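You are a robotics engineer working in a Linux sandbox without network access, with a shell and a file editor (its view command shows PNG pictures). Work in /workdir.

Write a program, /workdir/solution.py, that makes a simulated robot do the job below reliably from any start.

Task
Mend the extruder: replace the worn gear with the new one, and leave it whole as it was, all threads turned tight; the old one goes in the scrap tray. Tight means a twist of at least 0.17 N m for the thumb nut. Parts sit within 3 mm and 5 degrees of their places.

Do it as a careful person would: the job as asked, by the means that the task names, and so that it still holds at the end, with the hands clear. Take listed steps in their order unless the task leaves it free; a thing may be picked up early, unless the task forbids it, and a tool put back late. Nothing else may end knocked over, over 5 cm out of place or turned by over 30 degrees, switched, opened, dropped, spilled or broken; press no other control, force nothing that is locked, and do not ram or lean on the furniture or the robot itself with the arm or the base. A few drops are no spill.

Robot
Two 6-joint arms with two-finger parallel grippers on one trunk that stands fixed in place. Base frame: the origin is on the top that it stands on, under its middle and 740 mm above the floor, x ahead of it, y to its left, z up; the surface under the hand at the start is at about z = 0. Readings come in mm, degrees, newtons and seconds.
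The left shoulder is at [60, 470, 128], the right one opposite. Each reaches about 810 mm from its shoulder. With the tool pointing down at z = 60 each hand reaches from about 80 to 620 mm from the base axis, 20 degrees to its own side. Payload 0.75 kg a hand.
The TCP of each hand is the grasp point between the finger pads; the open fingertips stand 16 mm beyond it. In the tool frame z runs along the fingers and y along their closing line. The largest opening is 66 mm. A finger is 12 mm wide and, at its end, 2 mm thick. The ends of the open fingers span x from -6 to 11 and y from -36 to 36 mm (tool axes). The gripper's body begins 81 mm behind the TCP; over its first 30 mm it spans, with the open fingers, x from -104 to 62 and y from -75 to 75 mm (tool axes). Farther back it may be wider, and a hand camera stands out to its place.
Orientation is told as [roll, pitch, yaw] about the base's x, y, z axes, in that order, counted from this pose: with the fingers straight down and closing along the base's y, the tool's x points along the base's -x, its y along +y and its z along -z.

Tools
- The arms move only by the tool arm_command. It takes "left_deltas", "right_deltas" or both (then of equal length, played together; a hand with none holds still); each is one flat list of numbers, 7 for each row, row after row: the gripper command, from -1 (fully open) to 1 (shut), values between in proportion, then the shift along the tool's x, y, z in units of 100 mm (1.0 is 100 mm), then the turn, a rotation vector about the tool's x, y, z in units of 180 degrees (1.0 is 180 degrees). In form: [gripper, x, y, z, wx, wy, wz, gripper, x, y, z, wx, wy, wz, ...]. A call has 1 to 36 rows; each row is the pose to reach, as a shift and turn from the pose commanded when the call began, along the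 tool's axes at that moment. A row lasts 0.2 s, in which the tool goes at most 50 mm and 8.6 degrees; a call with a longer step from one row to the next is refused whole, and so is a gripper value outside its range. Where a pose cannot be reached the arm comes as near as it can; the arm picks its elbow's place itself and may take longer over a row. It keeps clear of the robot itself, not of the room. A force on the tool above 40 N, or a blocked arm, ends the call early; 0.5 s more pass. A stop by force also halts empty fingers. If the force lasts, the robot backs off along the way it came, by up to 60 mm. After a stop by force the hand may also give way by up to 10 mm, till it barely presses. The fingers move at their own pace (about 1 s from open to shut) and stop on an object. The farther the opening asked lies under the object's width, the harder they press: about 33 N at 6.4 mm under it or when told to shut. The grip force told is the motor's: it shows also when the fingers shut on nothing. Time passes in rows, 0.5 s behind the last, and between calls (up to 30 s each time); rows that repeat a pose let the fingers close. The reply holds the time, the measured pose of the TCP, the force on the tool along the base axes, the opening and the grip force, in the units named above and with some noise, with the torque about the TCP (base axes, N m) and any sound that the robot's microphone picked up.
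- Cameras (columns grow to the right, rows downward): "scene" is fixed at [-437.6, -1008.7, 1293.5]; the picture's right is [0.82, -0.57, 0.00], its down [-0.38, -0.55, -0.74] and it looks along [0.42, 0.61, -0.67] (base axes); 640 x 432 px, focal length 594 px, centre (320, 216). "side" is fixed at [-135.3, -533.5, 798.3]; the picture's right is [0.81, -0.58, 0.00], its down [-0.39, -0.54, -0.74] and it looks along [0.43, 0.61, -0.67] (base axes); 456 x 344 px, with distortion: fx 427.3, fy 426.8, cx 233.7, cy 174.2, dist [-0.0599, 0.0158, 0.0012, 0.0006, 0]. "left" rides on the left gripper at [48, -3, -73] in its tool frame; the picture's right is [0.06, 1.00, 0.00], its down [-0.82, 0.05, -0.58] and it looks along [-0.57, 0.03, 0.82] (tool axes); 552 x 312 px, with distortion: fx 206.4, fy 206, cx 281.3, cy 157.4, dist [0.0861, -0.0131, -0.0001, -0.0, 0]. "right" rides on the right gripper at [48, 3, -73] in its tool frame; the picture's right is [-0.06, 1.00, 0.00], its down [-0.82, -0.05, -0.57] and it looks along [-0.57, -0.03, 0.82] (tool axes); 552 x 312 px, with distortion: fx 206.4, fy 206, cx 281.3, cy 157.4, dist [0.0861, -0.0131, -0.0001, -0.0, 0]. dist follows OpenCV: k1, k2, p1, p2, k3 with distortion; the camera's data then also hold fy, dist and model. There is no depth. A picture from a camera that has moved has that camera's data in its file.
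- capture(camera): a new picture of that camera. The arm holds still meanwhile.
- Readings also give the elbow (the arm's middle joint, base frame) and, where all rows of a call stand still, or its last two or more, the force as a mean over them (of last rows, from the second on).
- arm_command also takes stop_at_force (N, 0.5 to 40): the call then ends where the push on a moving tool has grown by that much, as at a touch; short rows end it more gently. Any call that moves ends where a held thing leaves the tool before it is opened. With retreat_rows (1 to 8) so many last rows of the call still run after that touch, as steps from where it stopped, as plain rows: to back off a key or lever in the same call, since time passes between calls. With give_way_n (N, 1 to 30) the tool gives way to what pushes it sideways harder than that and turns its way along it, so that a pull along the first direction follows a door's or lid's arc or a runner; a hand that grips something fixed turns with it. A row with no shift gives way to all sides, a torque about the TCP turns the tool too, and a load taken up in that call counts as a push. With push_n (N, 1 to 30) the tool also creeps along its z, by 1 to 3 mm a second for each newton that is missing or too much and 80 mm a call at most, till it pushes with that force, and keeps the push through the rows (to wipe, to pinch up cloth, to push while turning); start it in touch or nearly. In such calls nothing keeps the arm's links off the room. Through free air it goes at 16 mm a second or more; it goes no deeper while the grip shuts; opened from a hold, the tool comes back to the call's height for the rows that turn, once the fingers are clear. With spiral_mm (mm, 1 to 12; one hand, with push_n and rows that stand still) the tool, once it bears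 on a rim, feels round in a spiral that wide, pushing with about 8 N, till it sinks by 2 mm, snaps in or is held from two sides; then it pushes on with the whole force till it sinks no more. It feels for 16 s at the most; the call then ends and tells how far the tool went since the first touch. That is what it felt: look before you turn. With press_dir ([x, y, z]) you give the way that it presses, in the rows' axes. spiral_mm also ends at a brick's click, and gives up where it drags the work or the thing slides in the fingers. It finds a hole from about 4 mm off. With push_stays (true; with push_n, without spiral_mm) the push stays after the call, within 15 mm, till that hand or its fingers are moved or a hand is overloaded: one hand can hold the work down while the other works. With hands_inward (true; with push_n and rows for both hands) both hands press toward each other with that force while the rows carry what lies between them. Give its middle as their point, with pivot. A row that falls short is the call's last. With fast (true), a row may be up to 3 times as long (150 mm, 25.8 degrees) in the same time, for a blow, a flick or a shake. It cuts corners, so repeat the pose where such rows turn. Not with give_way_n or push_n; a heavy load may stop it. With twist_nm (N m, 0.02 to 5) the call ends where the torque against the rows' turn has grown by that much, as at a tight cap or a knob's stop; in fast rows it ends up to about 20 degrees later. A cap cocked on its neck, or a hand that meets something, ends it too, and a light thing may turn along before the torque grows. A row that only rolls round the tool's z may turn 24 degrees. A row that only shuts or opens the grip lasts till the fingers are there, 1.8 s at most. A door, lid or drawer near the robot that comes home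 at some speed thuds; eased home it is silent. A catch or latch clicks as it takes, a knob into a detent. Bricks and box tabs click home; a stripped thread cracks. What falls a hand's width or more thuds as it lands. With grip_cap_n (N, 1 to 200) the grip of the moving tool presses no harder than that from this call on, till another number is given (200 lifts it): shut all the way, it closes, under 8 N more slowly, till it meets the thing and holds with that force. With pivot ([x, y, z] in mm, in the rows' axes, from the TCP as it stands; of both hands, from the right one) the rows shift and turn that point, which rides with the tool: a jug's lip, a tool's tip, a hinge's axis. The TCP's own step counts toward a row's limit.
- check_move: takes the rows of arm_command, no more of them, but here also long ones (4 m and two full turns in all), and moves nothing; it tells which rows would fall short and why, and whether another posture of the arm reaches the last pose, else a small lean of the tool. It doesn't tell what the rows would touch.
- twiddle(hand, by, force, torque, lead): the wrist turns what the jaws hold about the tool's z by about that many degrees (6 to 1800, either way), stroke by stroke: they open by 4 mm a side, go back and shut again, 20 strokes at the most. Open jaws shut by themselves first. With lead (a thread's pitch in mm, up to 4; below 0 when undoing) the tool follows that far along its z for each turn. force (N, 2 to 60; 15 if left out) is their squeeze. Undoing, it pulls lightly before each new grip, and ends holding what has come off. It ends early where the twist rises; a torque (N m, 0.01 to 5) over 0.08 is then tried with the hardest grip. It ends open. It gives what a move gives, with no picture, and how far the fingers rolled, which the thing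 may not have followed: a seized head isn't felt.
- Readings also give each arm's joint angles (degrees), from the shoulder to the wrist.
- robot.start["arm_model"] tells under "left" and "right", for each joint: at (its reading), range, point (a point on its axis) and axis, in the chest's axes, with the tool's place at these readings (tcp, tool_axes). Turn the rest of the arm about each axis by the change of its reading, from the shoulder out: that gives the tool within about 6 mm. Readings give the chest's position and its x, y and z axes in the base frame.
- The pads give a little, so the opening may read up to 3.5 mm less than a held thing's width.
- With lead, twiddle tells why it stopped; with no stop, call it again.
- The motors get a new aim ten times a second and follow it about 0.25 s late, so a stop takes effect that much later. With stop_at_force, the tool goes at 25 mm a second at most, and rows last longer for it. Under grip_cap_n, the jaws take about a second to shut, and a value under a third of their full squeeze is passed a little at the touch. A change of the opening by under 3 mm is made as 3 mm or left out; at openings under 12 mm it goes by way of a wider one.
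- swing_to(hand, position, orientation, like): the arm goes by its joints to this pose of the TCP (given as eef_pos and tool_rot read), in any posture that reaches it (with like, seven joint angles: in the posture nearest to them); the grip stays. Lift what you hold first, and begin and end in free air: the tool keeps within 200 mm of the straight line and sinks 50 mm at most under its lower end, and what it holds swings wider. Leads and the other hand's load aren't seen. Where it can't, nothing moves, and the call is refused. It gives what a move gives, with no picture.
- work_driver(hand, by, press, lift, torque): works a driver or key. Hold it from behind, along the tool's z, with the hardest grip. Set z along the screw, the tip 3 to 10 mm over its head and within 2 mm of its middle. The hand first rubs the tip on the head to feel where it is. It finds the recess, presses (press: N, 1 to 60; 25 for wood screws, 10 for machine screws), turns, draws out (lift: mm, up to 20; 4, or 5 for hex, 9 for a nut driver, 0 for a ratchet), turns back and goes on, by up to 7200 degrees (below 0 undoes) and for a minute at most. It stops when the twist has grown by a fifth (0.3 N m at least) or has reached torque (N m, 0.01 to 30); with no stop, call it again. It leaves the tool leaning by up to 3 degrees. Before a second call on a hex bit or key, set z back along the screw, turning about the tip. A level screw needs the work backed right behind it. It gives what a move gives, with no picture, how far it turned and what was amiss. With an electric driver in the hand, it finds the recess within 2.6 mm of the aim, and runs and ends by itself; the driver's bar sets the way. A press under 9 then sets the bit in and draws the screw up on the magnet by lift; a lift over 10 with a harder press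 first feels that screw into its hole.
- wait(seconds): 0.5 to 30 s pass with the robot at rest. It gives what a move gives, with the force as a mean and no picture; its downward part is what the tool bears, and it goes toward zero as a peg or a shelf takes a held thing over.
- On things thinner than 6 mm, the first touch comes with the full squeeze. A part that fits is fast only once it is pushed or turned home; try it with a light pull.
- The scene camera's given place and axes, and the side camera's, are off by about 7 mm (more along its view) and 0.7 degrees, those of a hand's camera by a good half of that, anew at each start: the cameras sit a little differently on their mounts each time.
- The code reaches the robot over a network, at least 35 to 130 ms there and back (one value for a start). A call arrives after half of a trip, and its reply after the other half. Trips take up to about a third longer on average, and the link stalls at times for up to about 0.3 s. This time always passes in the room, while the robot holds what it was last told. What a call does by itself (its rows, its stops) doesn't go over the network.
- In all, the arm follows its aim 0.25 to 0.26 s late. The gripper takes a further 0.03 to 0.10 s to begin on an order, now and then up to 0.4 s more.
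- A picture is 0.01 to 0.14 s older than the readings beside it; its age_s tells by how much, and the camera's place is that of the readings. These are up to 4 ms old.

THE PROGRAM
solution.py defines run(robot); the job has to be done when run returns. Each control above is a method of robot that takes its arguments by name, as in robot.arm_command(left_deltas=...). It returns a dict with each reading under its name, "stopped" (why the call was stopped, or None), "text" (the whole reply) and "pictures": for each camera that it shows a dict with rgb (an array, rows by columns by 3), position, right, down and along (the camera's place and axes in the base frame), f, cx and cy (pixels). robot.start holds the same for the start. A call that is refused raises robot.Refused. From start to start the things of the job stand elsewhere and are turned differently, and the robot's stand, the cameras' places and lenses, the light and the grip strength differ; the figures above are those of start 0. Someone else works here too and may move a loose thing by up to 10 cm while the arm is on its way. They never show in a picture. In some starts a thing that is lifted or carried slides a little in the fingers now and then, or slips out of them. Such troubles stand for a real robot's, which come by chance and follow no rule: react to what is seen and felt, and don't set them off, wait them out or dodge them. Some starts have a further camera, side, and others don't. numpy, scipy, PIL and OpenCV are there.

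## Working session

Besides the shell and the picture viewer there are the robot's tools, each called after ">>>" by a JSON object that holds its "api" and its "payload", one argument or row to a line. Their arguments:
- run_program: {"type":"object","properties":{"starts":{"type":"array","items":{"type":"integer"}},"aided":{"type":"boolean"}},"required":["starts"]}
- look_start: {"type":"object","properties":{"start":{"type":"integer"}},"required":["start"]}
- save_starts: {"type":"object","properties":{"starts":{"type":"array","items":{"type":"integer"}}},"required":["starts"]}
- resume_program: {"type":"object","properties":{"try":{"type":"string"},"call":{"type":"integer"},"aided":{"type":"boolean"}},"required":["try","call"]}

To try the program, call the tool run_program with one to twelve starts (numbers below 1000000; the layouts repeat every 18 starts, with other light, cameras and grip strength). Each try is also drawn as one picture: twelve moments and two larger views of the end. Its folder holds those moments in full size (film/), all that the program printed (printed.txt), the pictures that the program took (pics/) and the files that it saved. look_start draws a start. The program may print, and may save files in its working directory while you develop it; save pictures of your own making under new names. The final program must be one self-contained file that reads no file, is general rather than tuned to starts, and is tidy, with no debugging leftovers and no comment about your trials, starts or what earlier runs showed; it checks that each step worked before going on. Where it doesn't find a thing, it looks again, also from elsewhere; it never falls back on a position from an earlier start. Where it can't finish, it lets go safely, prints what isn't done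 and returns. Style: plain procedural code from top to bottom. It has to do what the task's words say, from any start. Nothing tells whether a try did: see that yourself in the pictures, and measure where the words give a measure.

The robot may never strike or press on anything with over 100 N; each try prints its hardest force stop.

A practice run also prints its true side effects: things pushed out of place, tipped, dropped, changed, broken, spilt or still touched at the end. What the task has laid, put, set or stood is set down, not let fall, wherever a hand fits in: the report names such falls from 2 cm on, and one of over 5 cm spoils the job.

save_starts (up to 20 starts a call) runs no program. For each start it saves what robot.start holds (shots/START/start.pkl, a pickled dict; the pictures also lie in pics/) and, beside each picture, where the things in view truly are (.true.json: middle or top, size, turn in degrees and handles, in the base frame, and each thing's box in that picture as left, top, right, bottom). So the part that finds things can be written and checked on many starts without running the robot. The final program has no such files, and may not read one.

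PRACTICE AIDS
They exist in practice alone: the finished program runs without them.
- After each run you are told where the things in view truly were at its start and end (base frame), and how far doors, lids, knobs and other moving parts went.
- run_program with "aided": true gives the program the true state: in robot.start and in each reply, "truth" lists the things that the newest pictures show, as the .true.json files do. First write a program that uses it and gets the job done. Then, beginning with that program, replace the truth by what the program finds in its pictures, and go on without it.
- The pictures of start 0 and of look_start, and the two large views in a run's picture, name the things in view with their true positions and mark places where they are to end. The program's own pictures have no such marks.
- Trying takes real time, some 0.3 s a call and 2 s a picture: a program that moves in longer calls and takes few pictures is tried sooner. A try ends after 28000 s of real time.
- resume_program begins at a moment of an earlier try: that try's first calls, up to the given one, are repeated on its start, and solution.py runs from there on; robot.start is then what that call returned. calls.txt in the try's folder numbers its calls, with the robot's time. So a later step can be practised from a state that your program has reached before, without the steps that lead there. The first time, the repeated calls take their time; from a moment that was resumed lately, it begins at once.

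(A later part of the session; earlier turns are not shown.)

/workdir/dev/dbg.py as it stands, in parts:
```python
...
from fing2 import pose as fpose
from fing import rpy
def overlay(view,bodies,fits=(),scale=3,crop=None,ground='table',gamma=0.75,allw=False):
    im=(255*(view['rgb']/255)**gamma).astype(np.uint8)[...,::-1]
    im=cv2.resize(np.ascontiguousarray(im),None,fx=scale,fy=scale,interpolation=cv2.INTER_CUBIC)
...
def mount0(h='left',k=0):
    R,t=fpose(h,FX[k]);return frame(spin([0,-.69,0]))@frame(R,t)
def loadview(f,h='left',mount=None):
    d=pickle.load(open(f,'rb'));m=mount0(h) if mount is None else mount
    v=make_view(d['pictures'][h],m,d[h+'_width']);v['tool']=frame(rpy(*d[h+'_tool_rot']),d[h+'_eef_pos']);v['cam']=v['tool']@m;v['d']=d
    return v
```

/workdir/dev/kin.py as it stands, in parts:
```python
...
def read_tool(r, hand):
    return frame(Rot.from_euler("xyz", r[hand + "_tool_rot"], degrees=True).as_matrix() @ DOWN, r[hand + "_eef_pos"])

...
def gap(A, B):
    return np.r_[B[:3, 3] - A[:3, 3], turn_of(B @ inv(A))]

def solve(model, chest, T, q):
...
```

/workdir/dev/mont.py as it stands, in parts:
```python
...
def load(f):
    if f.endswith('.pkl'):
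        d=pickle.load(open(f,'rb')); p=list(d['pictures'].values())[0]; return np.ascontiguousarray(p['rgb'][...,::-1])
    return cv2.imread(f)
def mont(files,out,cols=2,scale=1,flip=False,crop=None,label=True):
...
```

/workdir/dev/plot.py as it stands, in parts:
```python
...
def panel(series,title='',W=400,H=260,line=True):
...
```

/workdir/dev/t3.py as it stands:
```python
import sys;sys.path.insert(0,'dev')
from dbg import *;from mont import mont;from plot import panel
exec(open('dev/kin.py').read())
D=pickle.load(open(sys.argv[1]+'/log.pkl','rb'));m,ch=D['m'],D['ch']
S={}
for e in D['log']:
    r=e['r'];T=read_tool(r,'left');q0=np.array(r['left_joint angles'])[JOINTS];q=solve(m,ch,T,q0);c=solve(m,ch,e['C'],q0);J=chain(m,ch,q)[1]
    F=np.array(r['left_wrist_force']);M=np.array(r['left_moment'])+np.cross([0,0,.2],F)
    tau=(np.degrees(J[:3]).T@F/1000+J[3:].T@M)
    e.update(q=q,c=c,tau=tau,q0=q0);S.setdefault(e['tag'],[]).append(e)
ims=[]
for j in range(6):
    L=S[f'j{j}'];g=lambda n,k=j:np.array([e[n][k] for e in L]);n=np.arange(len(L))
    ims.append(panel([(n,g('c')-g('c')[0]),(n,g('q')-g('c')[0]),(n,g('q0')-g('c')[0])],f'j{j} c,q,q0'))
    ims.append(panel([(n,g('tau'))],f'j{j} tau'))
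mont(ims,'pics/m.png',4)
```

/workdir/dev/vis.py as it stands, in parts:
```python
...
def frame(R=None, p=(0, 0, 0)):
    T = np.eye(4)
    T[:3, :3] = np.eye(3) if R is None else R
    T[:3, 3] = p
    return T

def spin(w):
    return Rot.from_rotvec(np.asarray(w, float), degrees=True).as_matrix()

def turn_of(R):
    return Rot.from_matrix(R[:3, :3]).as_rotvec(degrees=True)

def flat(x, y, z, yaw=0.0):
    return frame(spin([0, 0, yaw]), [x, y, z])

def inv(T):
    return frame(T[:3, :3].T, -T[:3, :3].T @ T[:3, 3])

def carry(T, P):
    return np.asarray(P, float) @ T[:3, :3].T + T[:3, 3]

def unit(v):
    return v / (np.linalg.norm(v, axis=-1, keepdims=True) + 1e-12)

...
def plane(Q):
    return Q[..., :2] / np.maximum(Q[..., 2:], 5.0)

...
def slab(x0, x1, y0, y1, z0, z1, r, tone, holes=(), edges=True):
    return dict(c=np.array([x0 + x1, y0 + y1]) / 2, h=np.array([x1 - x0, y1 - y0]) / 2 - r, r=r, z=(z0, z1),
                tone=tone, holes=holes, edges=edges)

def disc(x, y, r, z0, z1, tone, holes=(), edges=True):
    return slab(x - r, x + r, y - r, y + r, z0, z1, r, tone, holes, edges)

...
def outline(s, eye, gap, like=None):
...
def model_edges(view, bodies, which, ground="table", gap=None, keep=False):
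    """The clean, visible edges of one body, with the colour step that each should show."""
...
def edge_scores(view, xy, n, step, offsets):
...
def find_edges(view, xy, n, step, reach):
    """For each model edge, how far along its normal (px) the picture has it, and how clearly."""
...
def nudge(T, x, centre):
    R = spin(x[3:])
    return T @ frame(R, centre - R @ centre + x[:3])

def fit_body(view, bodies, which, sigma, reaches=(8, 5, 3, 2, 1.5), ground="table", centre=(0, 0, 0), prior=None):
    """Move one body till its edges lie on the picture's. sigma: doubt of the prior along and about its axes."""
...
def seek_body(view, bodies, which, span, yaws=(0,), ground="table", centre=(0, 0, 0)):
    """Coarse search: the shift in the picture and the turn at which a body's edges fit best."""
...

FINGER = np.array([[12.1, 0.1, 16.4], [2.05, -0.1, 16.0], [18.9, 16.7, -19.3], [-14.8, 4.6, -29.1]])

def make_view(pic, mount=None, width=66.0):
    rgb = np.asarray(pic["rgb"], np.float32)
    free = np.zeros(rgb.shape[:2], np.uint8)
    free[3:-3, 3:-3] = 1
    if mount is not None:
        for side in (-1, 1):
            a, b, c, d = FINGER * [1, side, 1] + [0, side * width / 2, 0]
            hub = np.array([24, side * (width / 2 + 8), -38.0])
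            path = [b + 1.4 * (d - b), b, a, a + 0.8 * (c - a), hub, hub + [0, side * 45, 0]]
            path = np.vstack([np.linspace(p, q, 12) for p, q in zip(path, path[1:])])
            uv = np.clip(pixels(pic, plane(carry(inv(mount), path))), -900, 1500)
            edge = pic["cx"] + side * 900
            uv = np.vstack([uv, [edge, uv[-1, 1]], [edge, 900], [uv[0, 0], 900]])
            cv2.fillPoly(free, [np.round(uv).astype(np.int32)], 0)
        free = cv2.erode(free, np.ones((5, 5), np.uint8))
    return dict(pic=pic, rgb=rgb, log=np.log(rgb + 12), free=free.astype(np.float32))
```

```bash
cd /workdir; python3 - <<'E'
import sys;sys.argv=['','runs/008_start0']
exec(open('dev/t3.py').read().split("ims=[]")[0])
np.set_printoptions(suppress=True,linewidth=200,precision=2)
for k in ('direct','updown','kick','roll'):
    L=S[k];c0=np.mean([e['C'][:3,3] for e in L],0)
    print(k)
    for e in L[:12]: print((e['C'][:3,3]-c0)[:2],gap(e['C'],read_tool(e['r'],'left')),e['q']-e['c'],e['tau'][:5])
E
```

```text
direct
[ 0.06 -0.54] [-0.11 -0.81  3.9  -0.15 -0.13 -0.2 ] [ 0.09 -0.2  -0.5  -0.03  0.51 -0.1 ] [-0.06 -1.01 -0.68 -0.08  0.37]
[-1.73 -1.3 ] [ 1.68 -0.05  3.6  -0.22 -0.05 -0.2 ] [-0.25 -0.14 -0.53  0.08  0.46 -0.47] [ 0.15 -1.12 -0.92 -0.08  0.38]
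[0.58 1.39] [-0.04 -1.24  2.6  -0.08 -0.06 -0.2 ] [ 0.11 -0.01 -0.51 -0.01  0.41 -0.08] [-0.06 -0.55 -1.17 -0.06  0.38]
[-0.03  0.84] [ 0.58 -0.59  2.3  -0.08 -0.06 -0.2 ] [-0.02 -0.03 -0.42 -0.01  0.35 -0.22] [ 0.16 -0.39 -1.02 -0.1   0.37]
[-0.22  1.45] [ 0.67 -1.21  2.1  -0.08 -0.06 -0.2 ] [ 0.02  0.08 -0.52 -0.01  0.34 -0.18] [-0.09 -0.72 -1.16 -0.04  0.34]
[ 0.59 -1.34] [ 0.05  1.29  1.3   0.    0.   -0.2 ] [-0.11 -0.26  0.08  0.    0.18 -0.31] [-0.3  -1.25  0.61 -0.05 -0.02]
[ 0.72 -1.25] [-0.07  1.1   1.4   0.    0.   -0.2 ] [-0.08 -0.24  0.04  0.    0.2  -0.28] [ 0.16 -1.04  0.85 -0.06 -0.01]
[ 0.33 -0.83] [ 0.41  0.67  1.3   0.    0.   -0.2 ] [-0.11 -0.13 -0.09  0.    0.22 -0.31] [ 0.11 -0.79 -0.11 -0.03  0.21]
[0.73 0.27] [ 0.01 -0.42  1.3   0.    0.   -0.1 ] [ 0.03  0.   -0.26 -0.    0.26 -0.07] [-0.15 -0.75 -0.4  -0.06  0.26]
[-0.96 -0.08] [ 1.6  -0.07  1.1   0.    0.   -0.1 ] [-0.2   0.11 -0.36  0.    0.25 -0.3 ] [ 0.03 -0.32 -0.84 -0.06  0.27]
[-1.77 -0.98] [ 2.42  0.93  1.    0.    0.   -0.1 ] [-0.38  0.04 -0.25  0.    0.21 -0.48] [ 0.18 -0.31 -0.75 -0.1   0.09]
[0.16 0.59] [ 0.39 -0.64  0.9   0.08  0.06 -0.1 ] [-0.    0.15 -0.38  0.01  0.33 -0.11] [-0.34  0.2  -0.72 -0.06  0.13]
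updown
[-0.93  0.78] [ 2.69 -1.66  2.3  -0.14  0.01 -0.1 ] [-0.26  0.33 -0.89  0.09  0.45 -0.38] [ 0.08  0.08 -0.86  0.07  0.33]
[ 0.24 -0.45] [ 2.32 -1.83  6.   -0.37 -0.18 -0.1 ] [-0.17 -0.04 -1.13  0.05  0.76 -0.28] [ 0.16 -1.63 -1.49  0.07  0.33]
[0.12 1.29] [ 0.94 -1.27  1.2   0.08  0.06 -0.1 ] [-0.02  0.29 -0.61  0.01  0.43 -0.13] [ 0.3  -0.15 -1.25  0.1   0.37]
[ 1.47 -0.31] [ 0.2  -0.57  2.6  -0.15 -0.13 -0.1 ] [ 0.03 -0.15 -0.32 -0.03  0.27 -0.06] [ 0.16 -0.47 -0.49  0.05  0.36]
[ 0.38 -0.41] [ 0.69  0.23  1.4   0.    0.   -0.1 ] [-0.11 -0.04 -0.23 -0.    0.27 -0.21] [-0.23 -0.2  -1.26  0.06  0.35]
[ 0.45 -0.37] [ 1.22 -0.61  2.6  -0.15 -0.13 -0.1 ] [-0.09 -0.04 -0.46 -0.03  0.3  -0.18] [ 0.29 -0.44 -1.15  0.09  0.36]
[-0.16  1.29] [ 0.83 -0.67  1.1   0.08  0.06 -0.1 ] [-0.06  0.19 -0.47  0.01  0.38 -0.16] [-0.34  0.62 -1.03  0.05  0.33]
[-0.65  0.49] [ 1.32  0.03  1.4   0.08  0.06 -0.1 ] [-0.18  0.11 -0.43  0.01  0.41 -0.28] [-0.08  0.78 -0.89  0.03  0.35]
[-1.08  1.12] [ 1.35 -0.2  -0.3   0.15  0.13 -0.1 ] [-0.17  0.3  -0.33  0.03  0.23 -0.28] [ 0.18  0.62 -1.29  0.03  0.37]
[ 1.03 -0.66] [ 0.54 -0.82  3.9  -0.23 -0.19 -0.1 ] [ 0.02 -0.2  -0.51 -0.04  0.41 -0.07] [-0.25 -0.69 -0.96  0.07  0.33]
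[ 1.29 -1.2 ] [ 0.67 -0.78  3.7  -0.31 -0.26 -0.1 ] [ 0.   -0.25 -0.41 -0.05  0.26 -0.08] [ 0.31 -1.36 -1.11  0.06  0.33]
[-0.33 -0.93] [ 1.89 -0.65  3.6  -0.15 -0.13 -0.1 ] [-0.18 -0.02 -0.69 -0.03  0.51 -0.27] [-0.18 -0.7  -1.13  0.05  0.34]
kick
[-1.31  1.55] [-2.65 -0.22  0.    0.14 -0.01 -0.1 ] [ 0.4  -0.15  0.19 -0.09  0.07  0.33] [ 0.17 -1.06  1.28  0.1  -0.25]
[0.91 1.1 ] [-1.57 -0.57  0.5   0.08  0.06 -0.1 ] [ 0.24 -0.03 -0.06  0.01  0.19  0.14] [ 0.11 -0.85  1.34  0.11 -0.36]
[-0.32 -0.67] [-1.24  1.    0.    0.21 -0.09 -0.1 ] [ 0.18 -0.19  0.25 -0.19  0.07  0.13] [-0.02 -0.9   1.42  0.09 -0.35]
[0.65 1.4 ] [-1.81  0.53 -0.4   0.14 -0.01  0.  ] [ 0.23 -0.16  0.29 -0.09 -0.02  0.26] [ 0.1  -0.4   1.6   0.1  -0.36]
[-0.96  0.25] [-0.5   1.08  1.   -0.22 -0.05  0.1 ] [-0.06 -0.4   0.32  0.07 -0.13  0.02] [-0.12 -1.18  1.17  0.11 -0.26]
[-0.43  1.42] [-1.93  0.31  0.3  -0.15 -0.13 -0.  ] [ 0.24 -0.37  0.43 -0.03 -0.25  0.25] [ 0.21 -1.36  1.57  0.05 -0.34]
[-1.64  0.83] [-2.12  0.7   0.3   0.08  0.06 -0.  ] [ 0.21 -0.26  0.28  0.01  0.08  0.21] [ 0.2  -1.51  1.27  0.07 -0.34]
[ 0.08 -1.28] [-2.24  2.51  0.7  -0.17 -0.27 -0.  ] [ 0.16 -0.81  0.92 -0.15 -0.4   0.2 ] [ 0.37 -1.29  1.25  0.07 -0.23]
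[ 0.4  -1.32] [-2.06  0.75  0.5  -0.08 -0.06 -0.1 ] [ 0.21 -0.4   0.43 -0.01 -0.12  0.11] [-0.03 -1.26  1.5   0.07 -0.23]
[0.51 0.17] [-2.67  0.76  0.1  -0.01 -0.14 -0.1 ] [ 0.34 -0.43  0.55 -0.12 -0.2   0.27] [ 0.18 -1.16  1.13  0.06 -0.35]
[ 1.03 -1.17] [-2.09  0.7   0.    0.    0.   -0.2 ] [ 0.21 -0.31  0.4   0.   -0.1   0.01] [ 0.11 -1.08  1.22  0.09 -0.26]
[ 0.76 -1.17] [-2.62  0.7  -1.4  -0.01 -0.14 -0.1 ] [ 0.34 -0.34  0.73 -0.12 -0.47  0.27] [ 0.14 -1.12  1.19  0.09 -0.37]
roll
[-0.51 -0.56] [ 1.56 -1.29 -1.5   0.29  0.12  0.2 ] [-0.06  0.62 -0.52 -0.06  0.21  0.15] [-0.2   0.96 -0.12 -0.06 -0.23]
[-0.18  1.08] [ 0.93 -2.43 -1.6   0.37  0.18  0.1 ] [ 0.1   0.8  -0.73 -0.05  0.34  0.21] [ 0.1   1.79 -0.79 -0.05 -0.1 ]
[ 0.68 -0.93] [ 0.17 -0.33 -1.6   0.36  0.04  0.4 ] [ 0.09  0.35 -0.15 -0.16  0.12  0.53] [-0.01  1.51 -0.49  0.08  0.35]
[-0.84  0.74] [ 1.19 -1.19 -2.4   0.51  0.17  0.2 ] [ 0.01  0.75 -0.5  -0.13  0.28  0.25] [-0.21  2.28 -0.87 -0.07 -0.05]
[ 0.99 -0.32] [-0.24 -0.23 -2.4   0.43  0.1   0.2 ] [ 0.13  0.4  -0.05 -0.15  0.07  0.37] [ 0.06  0.26  0.65 -0.03 -0.35]
[-0.62  1.13] [ 1.17 -1.48 -2.3   0.43  0.11  0.3 ] [ 0.05  0.72 -0.49 -0.15  0.19  0.39] [ 0.19  1.79 -0.44 -0.07 -0.41]
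[-0.7  -1.31] [ 0.25  1.05 -3.    0.58  0.09  0.1 ] [ 0.    0.35  0.13 -0.24  0.05  0.17] [ 0.19  0.85  0.25 -0.03 -0.37]
[0.99 0.58] [-1.14 -0.74 -2.8   0.64  0.02  0.3 ] [ 0.38  0.49 -0.09 -0.34  0.15  0.77] [-0.09  1.23  0.25  0.08  0.18]
[0.35 1.02] [ 0.5  -0.18 -2.5   0.51  0.17  0.3 ] [ 0.02  0.53 -0.2  -0.13  0.19  0.36] [ 0.12  1.19 -0.22  0.07  0.21]
[1.13 0.39] [ 0.12  0.26 -2.4   0.5   0.03  0.3 ] [ 0.09  0.37 -0.01 -0.25  0.08  0.46] [0.06 0.78 0.11 0.06 0.37]
[ 0.93 -1.11] [ 0.72  0.96 -1.4   0.36  0.04  0.5 ] [-0.09  0.2   0.02 -0.16  0.11  0.46] [-0.46 -0.3   0.89 -0.02 -0.19]
[-1.23  0.16] [ 1.78 -1.01 -1.5   0.36  0.04  0.2 ] [-0.06  0.61 -0.5  -0.16  0.22  0.18] [ 0.42  0.91 -1.06 -0.02  0.09]
```

```bash
cd /workdir; python3 - <<'E'
import sys;sys.argv=['','runs/007_start0']
exec(open('dev/t3.py').read().split("ims=[]")[0])
np.set_printoptions(suppress=True,linewidth=200,precision=2)
ims=[]
L=sum([S[f'j{j}'] for j in range(6)],[]);n=np.arange(len(L))
for j,kp in enumerate((3,4,4,1,2.5,1)):
    g=lambda k:np.array([e[k][j] for e in L])
    ims.append(panel([(n,g('q')-g('c')),(n,g('tau')/kp)],f'j{j} q-c (blue), tau/kp (green)',W=1800,H=200))
mont(ims,'pics/m.png',1)
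E
```

```text
(no output)
```

View /workdir/pics/m.png

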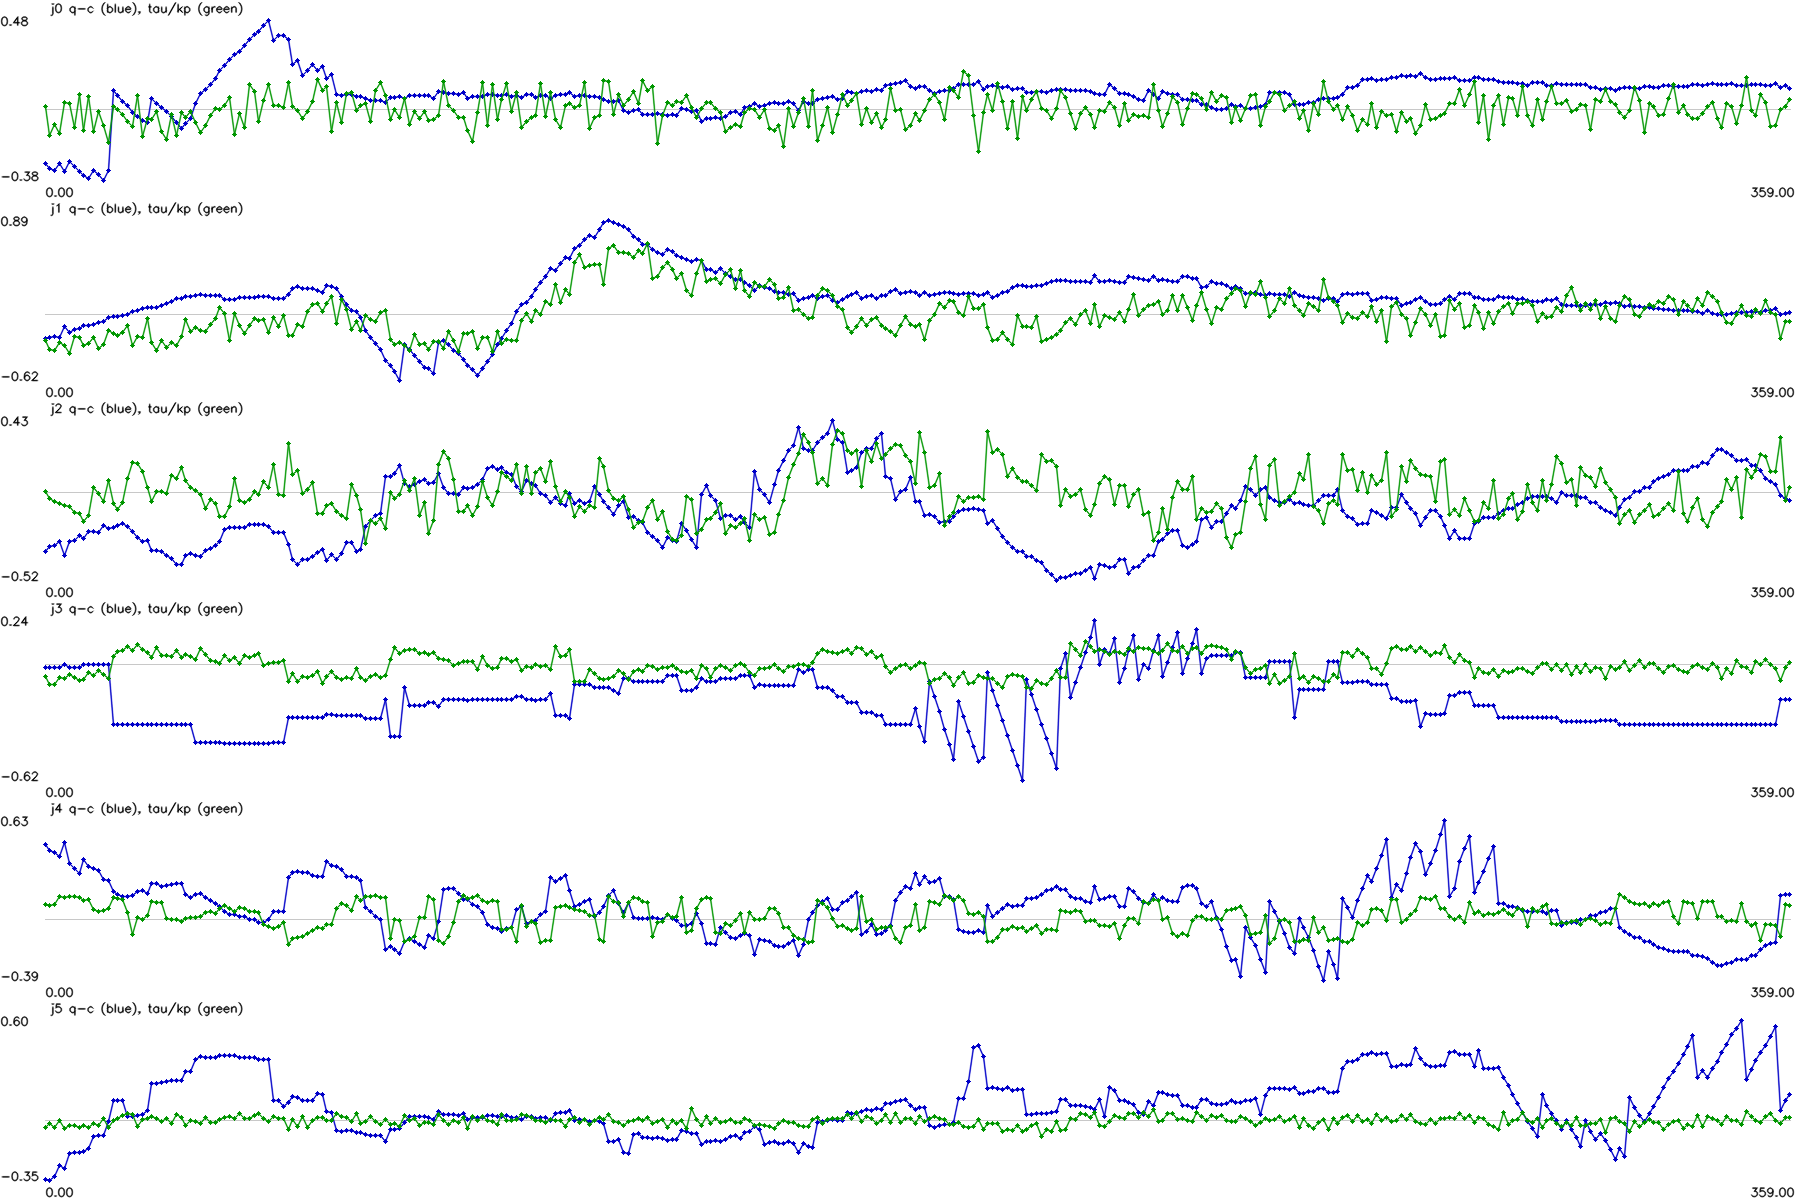

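```bash
cd /workdir; cat > dev/bundle.py <<'E'
from dbg import *
def points(shape,like,eye,f):
    return np.vstack([outline(s,eye,4.5/f*np.linalg.norm(np.r_[l['c'],l['z'][1]]-eye),l)[0] for s,l in zip(shape,like) if l['edges']])
def bundle(make,par,views,free,reaches=(3,2,2,1.5),psd=2.0,verbose=True):
    """views: dicts with 'T' (camera<-body), optional 'others','ground','state','sigma'"""
    par=dict(par);par0=dict(par);nf=len(free)
    for reach in reaches:
        rows=[]
        for v in views:
            mk=lambda p:make(p,v.get('state'))
            sh=mk(par);T=v['T'];f=v['pic']['f'];eye=inv(T)[:3,3]
            e=model_edges(v,[(sh,T)]+v.get('others',[]),0,v.get('ground','table'))
            s,w=find_edges(v,plane(carry(T,e['P'])),e['n'],e['step'],reach)
            ac=lambda T_,P:f*(plane(carry(T_,P))*e['n']).sum(1);a0=ac(T,e['P']);c=e['P'].mean(0)
            Jp=np.array([(ac(nudge(T,.01*d,c),e['P'])-a0)/.01 for d in np.eye(6)]).T
            Jg=np.array([(ac(T,points(mk({**par,k:par[k]+.01}),sh,eye,f)[e['index']])-a0)/.01 for k in free]).T.reshape(len(s),nf)
            rows.append([s,w,Jp,Jg,c,np.zeros(6),e])
        g=np.zeros(nf);g0=np.array([par[k]-par0[k] for k in free])
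        for scale in np.geomspace(reach,.4,8):
            H=np.eye(nf)/psd**2;b=-H@g0;keep=[]
            for (s,w,Jp,Jg,c,x,e),v in zip(rows,views):
                r=s-Jp@x-Jg@g;W=w/(1+(r/scale)**2)**2/.5**2
                A=np.linalg.inv(Jp.T@(Jp*W[:,None])+np.diag(1/np.array(v.get('sigma',[5,5,5,3,3,3.]))**2));B=Jp.T@(Jg*W[:,None]);bp=Jp.T@(W*s)
                H=H+Jg.T@(Jg*W[:,None])-B.T@A@B;b=b+Jg.T@(W*s)-B.T@A@bp;keep.append((A,B,bp))
            g=np.linalg.solve(H,b)
            for row,(A,B,bp) in zip(rows,keep): row[5]=A@(bp-B@g)
        for k,d in zip(free,g): par[k]+=d
        R=[]
        for (s,w,Jp,Jg,c,x,e),v in zip(rows,views):
            v['T']=nudge(v['T'],x,c);r=s-Jp@x-Jg@g;R.append(r[w>.2]);v['fit']=dict(T=v['T'],e=e,hit=(abs(r)<.8)&(w>.2),r=r,w=w)
        R=np.concatenate(R)
    sd=np.sqrt(np.diag(np.linalg.inv(H)))
    if verbose:
        print('median |r| %.3f inliers %.2f'%(np.median(abs(R)),np.mean(abs(R)<.8)))
        print(', '.join(f'{k}={par[k]:.2f}±{s:.2f}' for k,s in zip(free,sd)))
    return par
E
cat > dev/t4.py <<'E'
import sys;sys.path.insert(0,'dev')
from bundle import *;from mont import mont
P=dict(cx0=-78,cx1=56,cy=26,cz0=80,cz1=86,cr=6,wx=6.8,wr=13,nr=11.8,nz=98.5,kr=13.8,kz0=90,kz1=108,bx=90,by=52,bz=8,dx0=-78,dx1=66,dy=30,dz0=50,dz1=56,lx0=33,lx1=51,ly0=-50,ly1=26,lr=4,kx=-25.1)
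def make(p,_=None):
    globals().update(p)
    return [slab(cx0,cx1,-cy,cy,cz0,cz1,cr,'orange',[(wx,0,wr)]),disc(-66,0,nr,cz1,nz,'brass'),disc(42,16,nr,cz1,nz,'brass'),disc(kx,0,kr,kz0,kz1,'green'),
 slab(-bx,bx,-by,by,0,bz,0.01,'base'),slab(dx0,dx1,-dy,dy,dz0,dz1,0.01,'deck'),slab(lx0,lx1,ly0,ly1,67,79,lr,'blue'),slab(-72,60,-20,20,8,50,0.01,'base',edges=False)]
E=flat(242,126,0,-50);V=[]
for f in [f'runs/005_start0/ex{k}.pkl' for k in range(16)]+[f'runs/004_start0/ex{k}.pkl' for k in range(8,13)]:
    v=loadview(f);T=inv(v['cam'])@flat(242,126,0,-51.6)
    T1,sc=seek_body(v,[(make(P),T)],0,30,(0,),centre=(0,0,86))
    v['T']=fit_body(v,[(make(P),T1)],0,[3,3,3,1,1,1],centre=(0,0,86))['T'];V.append(v)
p=bundle(make,P,V,[k for k in P if k not in('cz1',)])
for v in V:
    Tt=E@inv(v['T'])@inv(mount0());print((Tt[:3,3]-v['tool'][:3,3]).round(1),turn_of(Tt@inv(v['tool'])).round(1),v['fit']['hit'].mean().round(2))
mont([overlay(v,None,[v['fit']],crop=(110,0,450,170)) for v in (V[0],V[1],V[5],V[8],V[14],V[2])],'pics/m.png',2)
E
python3 dev/t4.py
```

```text
median |r| 0.132 inliers 0.97
cx0=-78.04±0.06, cx1=56.16±0.05, cy=26.09±0.02, cz0=80.30±0.07, cr=8.60±0.10, wx=6.89±0.05, wr=13.80±0.04, nr=11.54±0.02, nz=98.95±0.06, kr=13.54±0.02, kz0=90.20±0.09, kz1=107.47±0.07, bx=89.61±0.08, by=51.80±0.05, bz=9.62±0.11, dx0=-79.77±0.11, dx1=65.83±0.10, dy=28.43±0.05, dz0=49.46±0.10, dz1=55.08±0.09, lx0=33.04±0.05, lx1=51.12±0.07, ly0=-49.99±0.09, ly1=25.72±0.28, lr=5.50±0.22, kx=-24.93±0.04
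[3.3 3.6 0.8] [0.1 0.7 1.6] 0.82
[2.6 3.2 0.9] [0.4 0.3 1.7] 0.72
[3.2 3.  1.8] [ 0.5 -0.3  2. ] 0.76
[3.  2.8 2.7] [ 0.1 -0.5  1.6] 0.73
[2.9 3.1 1. ] [0.3 0.3 1.6] 0.8
[ 2.8 -1.5  0.9] [-0.   0.7  1.6] 0.87
[ 2.5 -0.6  1.2] [-0.4  0.8  1.6] 0.84
[ 2.5 -1.3  0.8] [-0.1  0.7  1.6] 0.86
[-1.8 -1.1  1.2] [0.2 1.2 1.6] 0.79
[-1.4 -1.7  3.9] [0.2 1.3 1. ] 0.69
[-1.7 -1.1  1.1] [0.2 1.1 1.6] 0.8
[ 2.7 -1.2  1. ] [-0.1  0.7  1.6] 0.87
[3.2 3.6 1. ] [0.1 0.6 1.6] 0.86
[-0.6  3.9  0.9] [0.6 0.8 1.6] 0.85
[-0.8  4.2  1.4] [0.6 0.7 1.6] 0.87
[3.4 3.6 1.1] [0.1 0.7 1.7] 0.81
[3.1 3.2 1.1] [0.4 0.6 1.5] 0.87
[3.2 3.6 0.9] [0.1 0.6 1.6] 0.83
[2.9 2.3 0. ] [0.3 0.9 1.3] 0.85
[3.2 3.1 1.9] [0.3 0.1 1.8] 0.72
[ 2.9 -1.4  0.7] [-0.   0.6  1.6] 0.87
```

View /workdir/pics/m.png

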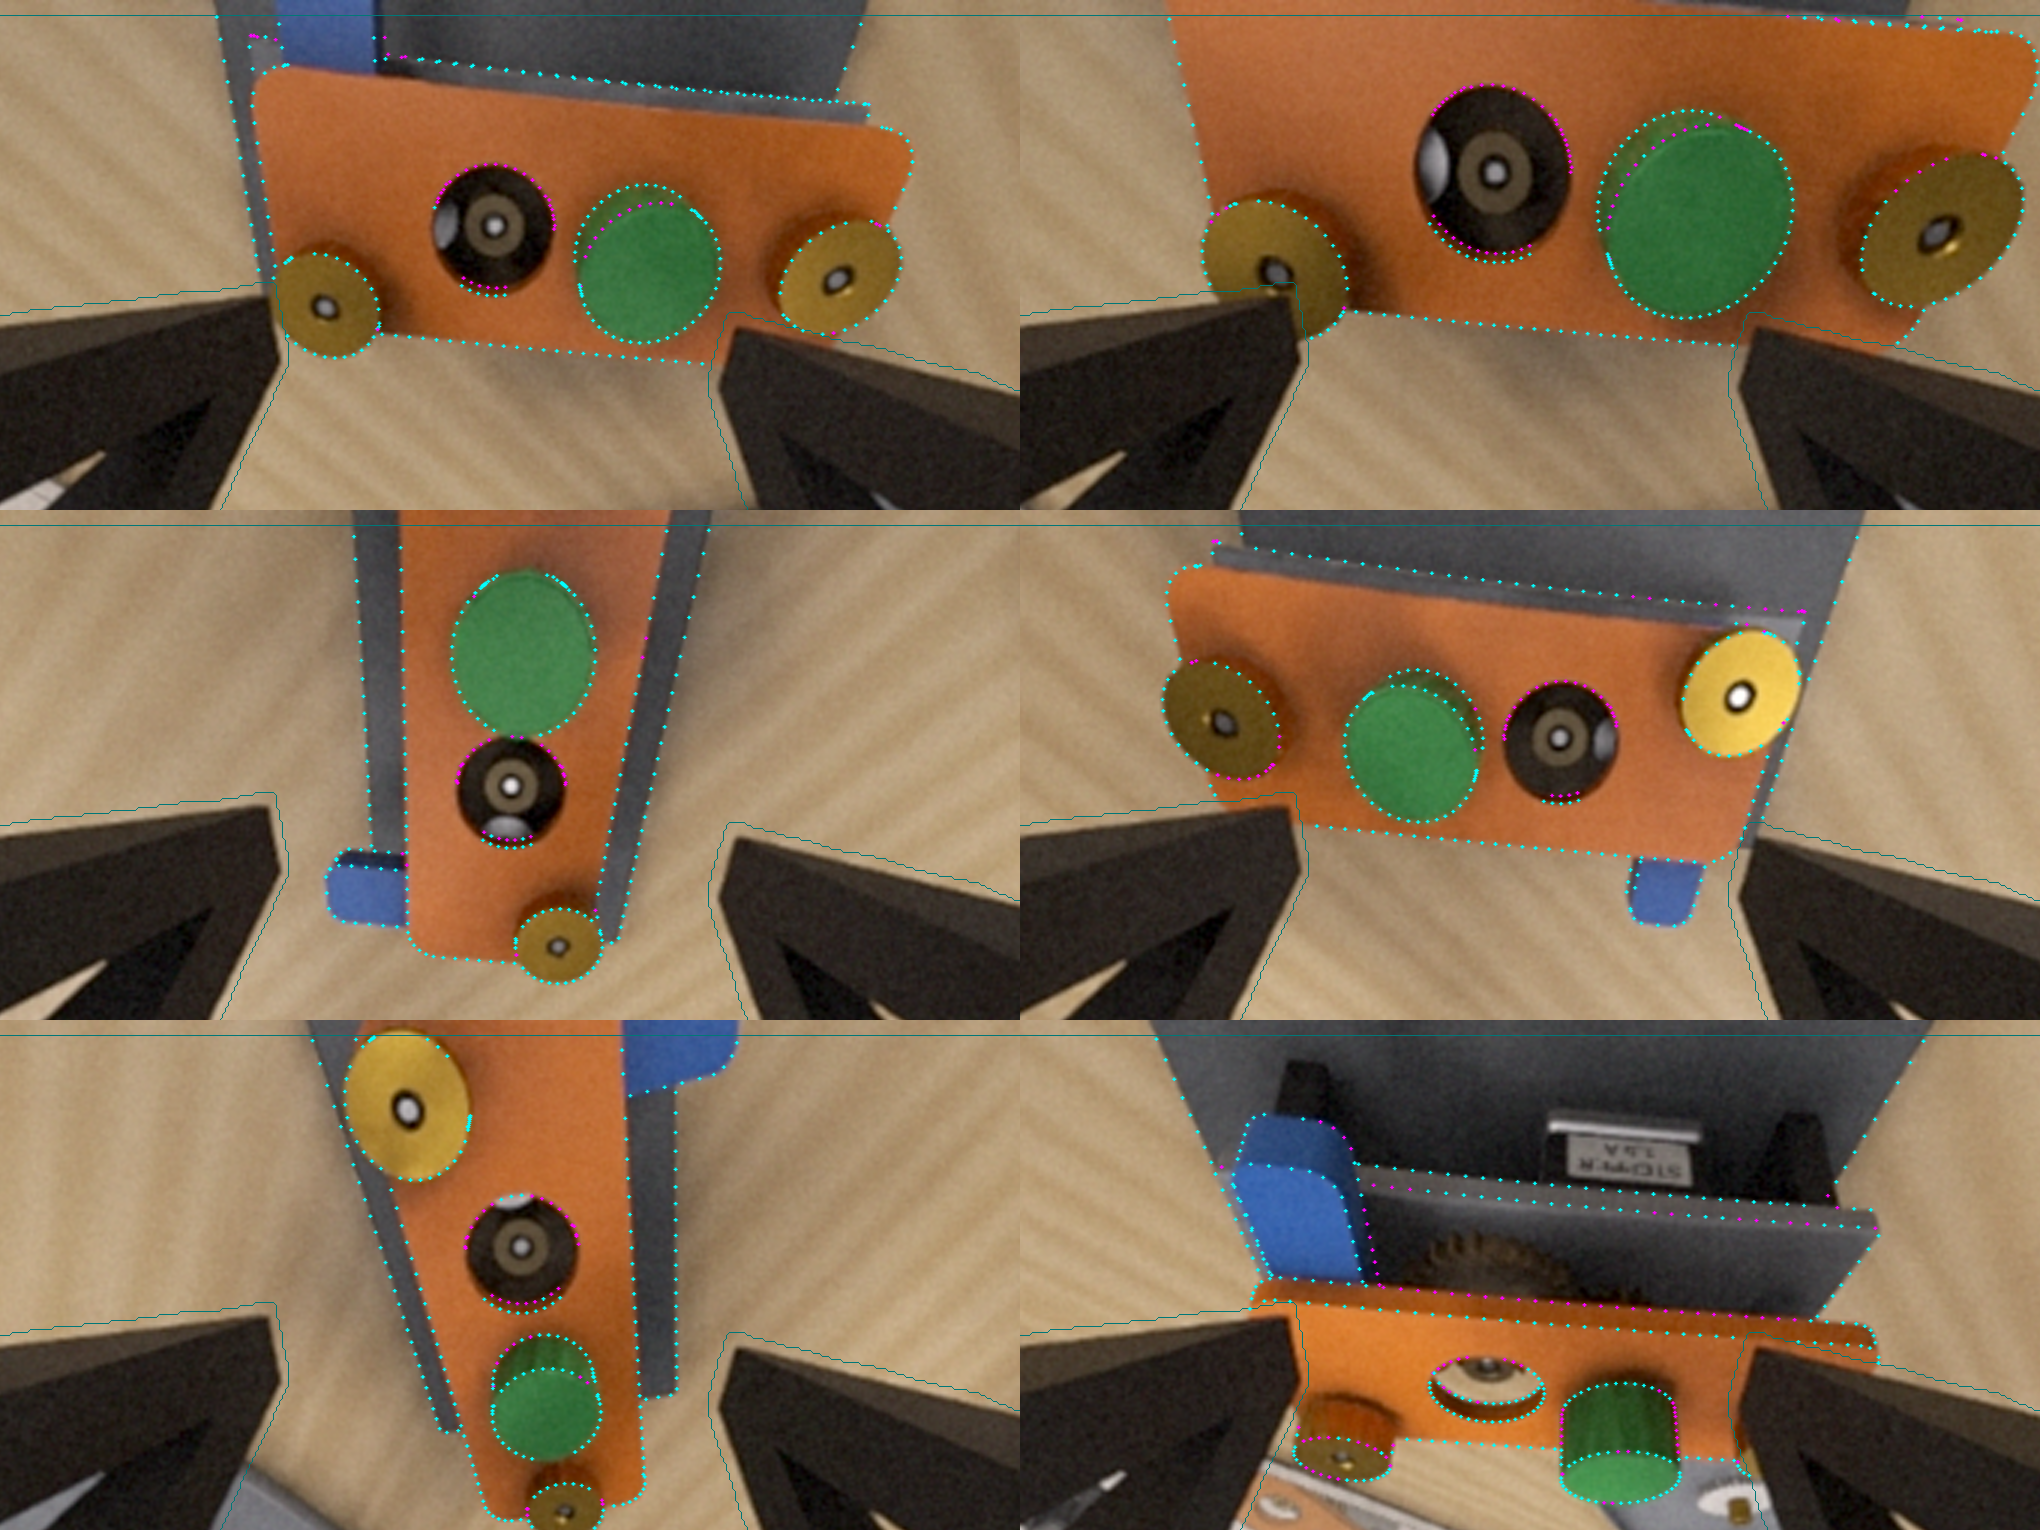

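```bash
cd /workdir
python3 - <<'E'
s=open('/workdir/dev/vis.py').read()
s=s.replace("FINGER = np.array([[12.1, 0.1, 16.4], [2.05, -0.1, 16.0], [18.9, 16.7, -19.3], [-14.8, 4.6, -29.1]])","FINGER = np.array([[8.75, 0.1, 16.4], [-1.3, -0.1, 16.0], [15.55, 16.7, -19.3], [-18.15, 4.6, -29.1]])")
s=s.replace("hub = np.array([24,","hub = np.array([21,")
s+='''
def finger_edges(width):
    P, D, out = [], [], []
    for side in (-1, 1):
        V = FINGER * [1, side, 1] + [0, side * width / 2, 0]
        for a, b, t, sign in ((0, 2, np.linspace(0.04, 0.7, 22), side), (0, 1, np.linspace(0.15, 0.85, 10), -side),
                              (1, 3, np.linspace(0.04, 0.8, 26), -side)):
            P.append(V[a] + t[:, None] * (V[b] - V[a]))
            D.append(np.tile(sign * unit(V[b] - V[a]), (len(t), 1)))
    return np.vstack(P), np.vstack(D)

def fit_mount(pics, guess):
    """The camera's true place on the hand, from the outline of the fingers in (picture, opening) pairs."""
    views = [(make_view(pic), *finger_edges(width)) for pic, width in pics]
    W = np.diag(1 / np.array([4, 4, 4, 0.5, 0.5, 0.5]) ** 2)
    seen = lambda x, P: plane(carry(inv(nudge(guess, x, np.zeros(3))), P))
    step = np.tile([1.8, 1.6, 1.3], (len(views[0][1]), 1))

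    def normals(x, P, D):
        along = unit(seen(x, P + 0.05 * D) - seen(x, P))
        return np.c_[along[:, 1], -along[:, 0]]

    view, P, D = views[0]
    f, n, x = view["pic"]["f"], normals(np.zeros(6), P, D), np.zeros(6)
    offsets = np.arange(-60, 60.1, 0.5)
    score = gaussian_filter1d(np.sqrt(edge_scores(view, seen(x, P), n, step, offsets)[0]), 3, axis=1)
    grid = np.stack(np.meshgrid(*[np.arange(-12, 12.1, 1.0)] * 3), -1).reshape(-1, 3)
    Q = carry(inv(guess), P)
    shift = f * ((plane(Q - grid[:, None]) - plane(Q)) * n).sum(2)
    x[:3] = grid[score[np.arange(len(P)), np.clip(np.round(2 * shift + 120), 0, 240).astype(int)].sum(1).argmax()]
    for reach in (4, 3, 2, 1.5):
        normal = [normals(x, P, D) for _, P, D in views]
        across = lambda y: np.concatenate([f * (seen(y, P) * n).sum(1) for (_, P, _), n in zip(views, normal)])
        shift, weight = np.hstack([find_edges(v, seen(x, P), n, step, reach) for (v, P, _), n in zip(views, normal)])
        target = across(x) + shift
        J = np.array([(across(x + 0.01 * d) - across(x)) / 0.01 for d in np.eye(6)]).T
        for scale in np.geomspace(reach, 0.4, 5):
            r = target - across(x)
            w = weight / (1 + (r / scale) ** 2) ** 2 / 0.3 ** 2
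            x = x + np.linalg.solve(J.T @ (J * w[:, None]) + W, J.T @ (w * r) - W @ x)
    return nudge(guess, x, np.zeros(3)), np.mean((np.abs(target - across(x)) < 0.6) & (weight > 0.2))

def camera_frame(pic):
    return frame(Rot.from_matrix(np.c_[pic["right"], pic["down"], pic["along"]]).as_matrix(), pic["position"])
'''
open('/workdir/dev/vis.py','w').write(s)
s=open('/workdir/dev/dbg.py').read()
s=s.replace("return frame(spin([0,-.69,0]))@frame(R,t)","return frame(p=[-3.35,0,0])@frame(spin([0,-.69,0]))@frame(R,t)")
s=s.replace("from fing import rpy","from fing import rpy\nexec(open('/workdir/dev/kin.py').read())\nnp.set_printoptions(suppress=True,linewidth=200,precision=2)")
open('/workdir/dev/dbg.py','w').write(s)
E
cat > dev/t5.py <<'E'
import sys;sys.path.insert(0,'dev')
from dbg import *
X=[]
for s in range(18):
    d=pickle.load(open(f'shots/{s}/start.pkl','rb'))
    for k,h in enumerate(('left','right')):
        g=inv(read_tool(d,h))@camera_frame(d['pictures'][h])
        M,q=fit_mount([(d['pictures'][h],d[h+'_width'])],g);X.append(gap(g,M))
        if s<5 or q<.8:print(s,h,round(q,2),gap(g,M),gap(mount0(h,2*s+k),M))
print(np.mean(X,0),np.std(X,0))
E
python3 dev/t5.py
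```

```text
0 left 1.0 [-8.69  1.87  2.71 -0.11  0.43 -0.33] [-0.03 -0.09  0.08 -0.03  0.02 -0.03]
0 right 0.97 [-2.8   2.91 -2.77  0.04  0.57  0.33] [ 0.11 -0.01  0.13 -0.01 -0.09 -0.  ]
1 left 1.0 [-6.33  0.87 -0.73 -0.36  0.4  -0.09] [ 0.07  0.01  0.06  0.01 -0.05  0.  ]
1 right 0.98 [ 1.31  0.89 -3.62  0.39  0.32  0.06] [ 0.08 -0.01  0.06 -0.01 -0.06 -0.  ]
2 left 0.97 [-4.93  0.52  4.33 -0.28  0.14  0.37] [ 0.05 -0.03  0.05 -0.01 -0.04 -0.02]
2 right 1.0 [-1.55  0.7   4.64  0.05 -0.11  0.37] [ 0.02 -0.01  0.03 -0.   -0.02 -0.  ]
3 left 1.0 [ 1.48 -0.45 -4.71 -0.18  0.22 -0.13] [-1.4  -1.67  4.95  0.16 -0.14 -0.59]
3 right 1.0 [-1.89  1.58 -1.44  0.17 -0.06 -0.03] [ 0.04  0.04  0.06  0.02 -0.03  0.01]
4 left 1.0 [-5.08  2.51  8.54 -0.52  0.72 -0.29] [ 0.06  0.03  0.07  0.02 -0.06  0.01]
4 right 0.98 [-2.14 -1.23 -0.39  0.43  0.54 -0.12] [ 0.1   0.06  0.1   0.02 -0.08  0.02]
[-1.25 -0.06 -0.59  0.    0.19 -0.  ] [3.38 2.9  3.91 0.36 0.29 0.25]
```

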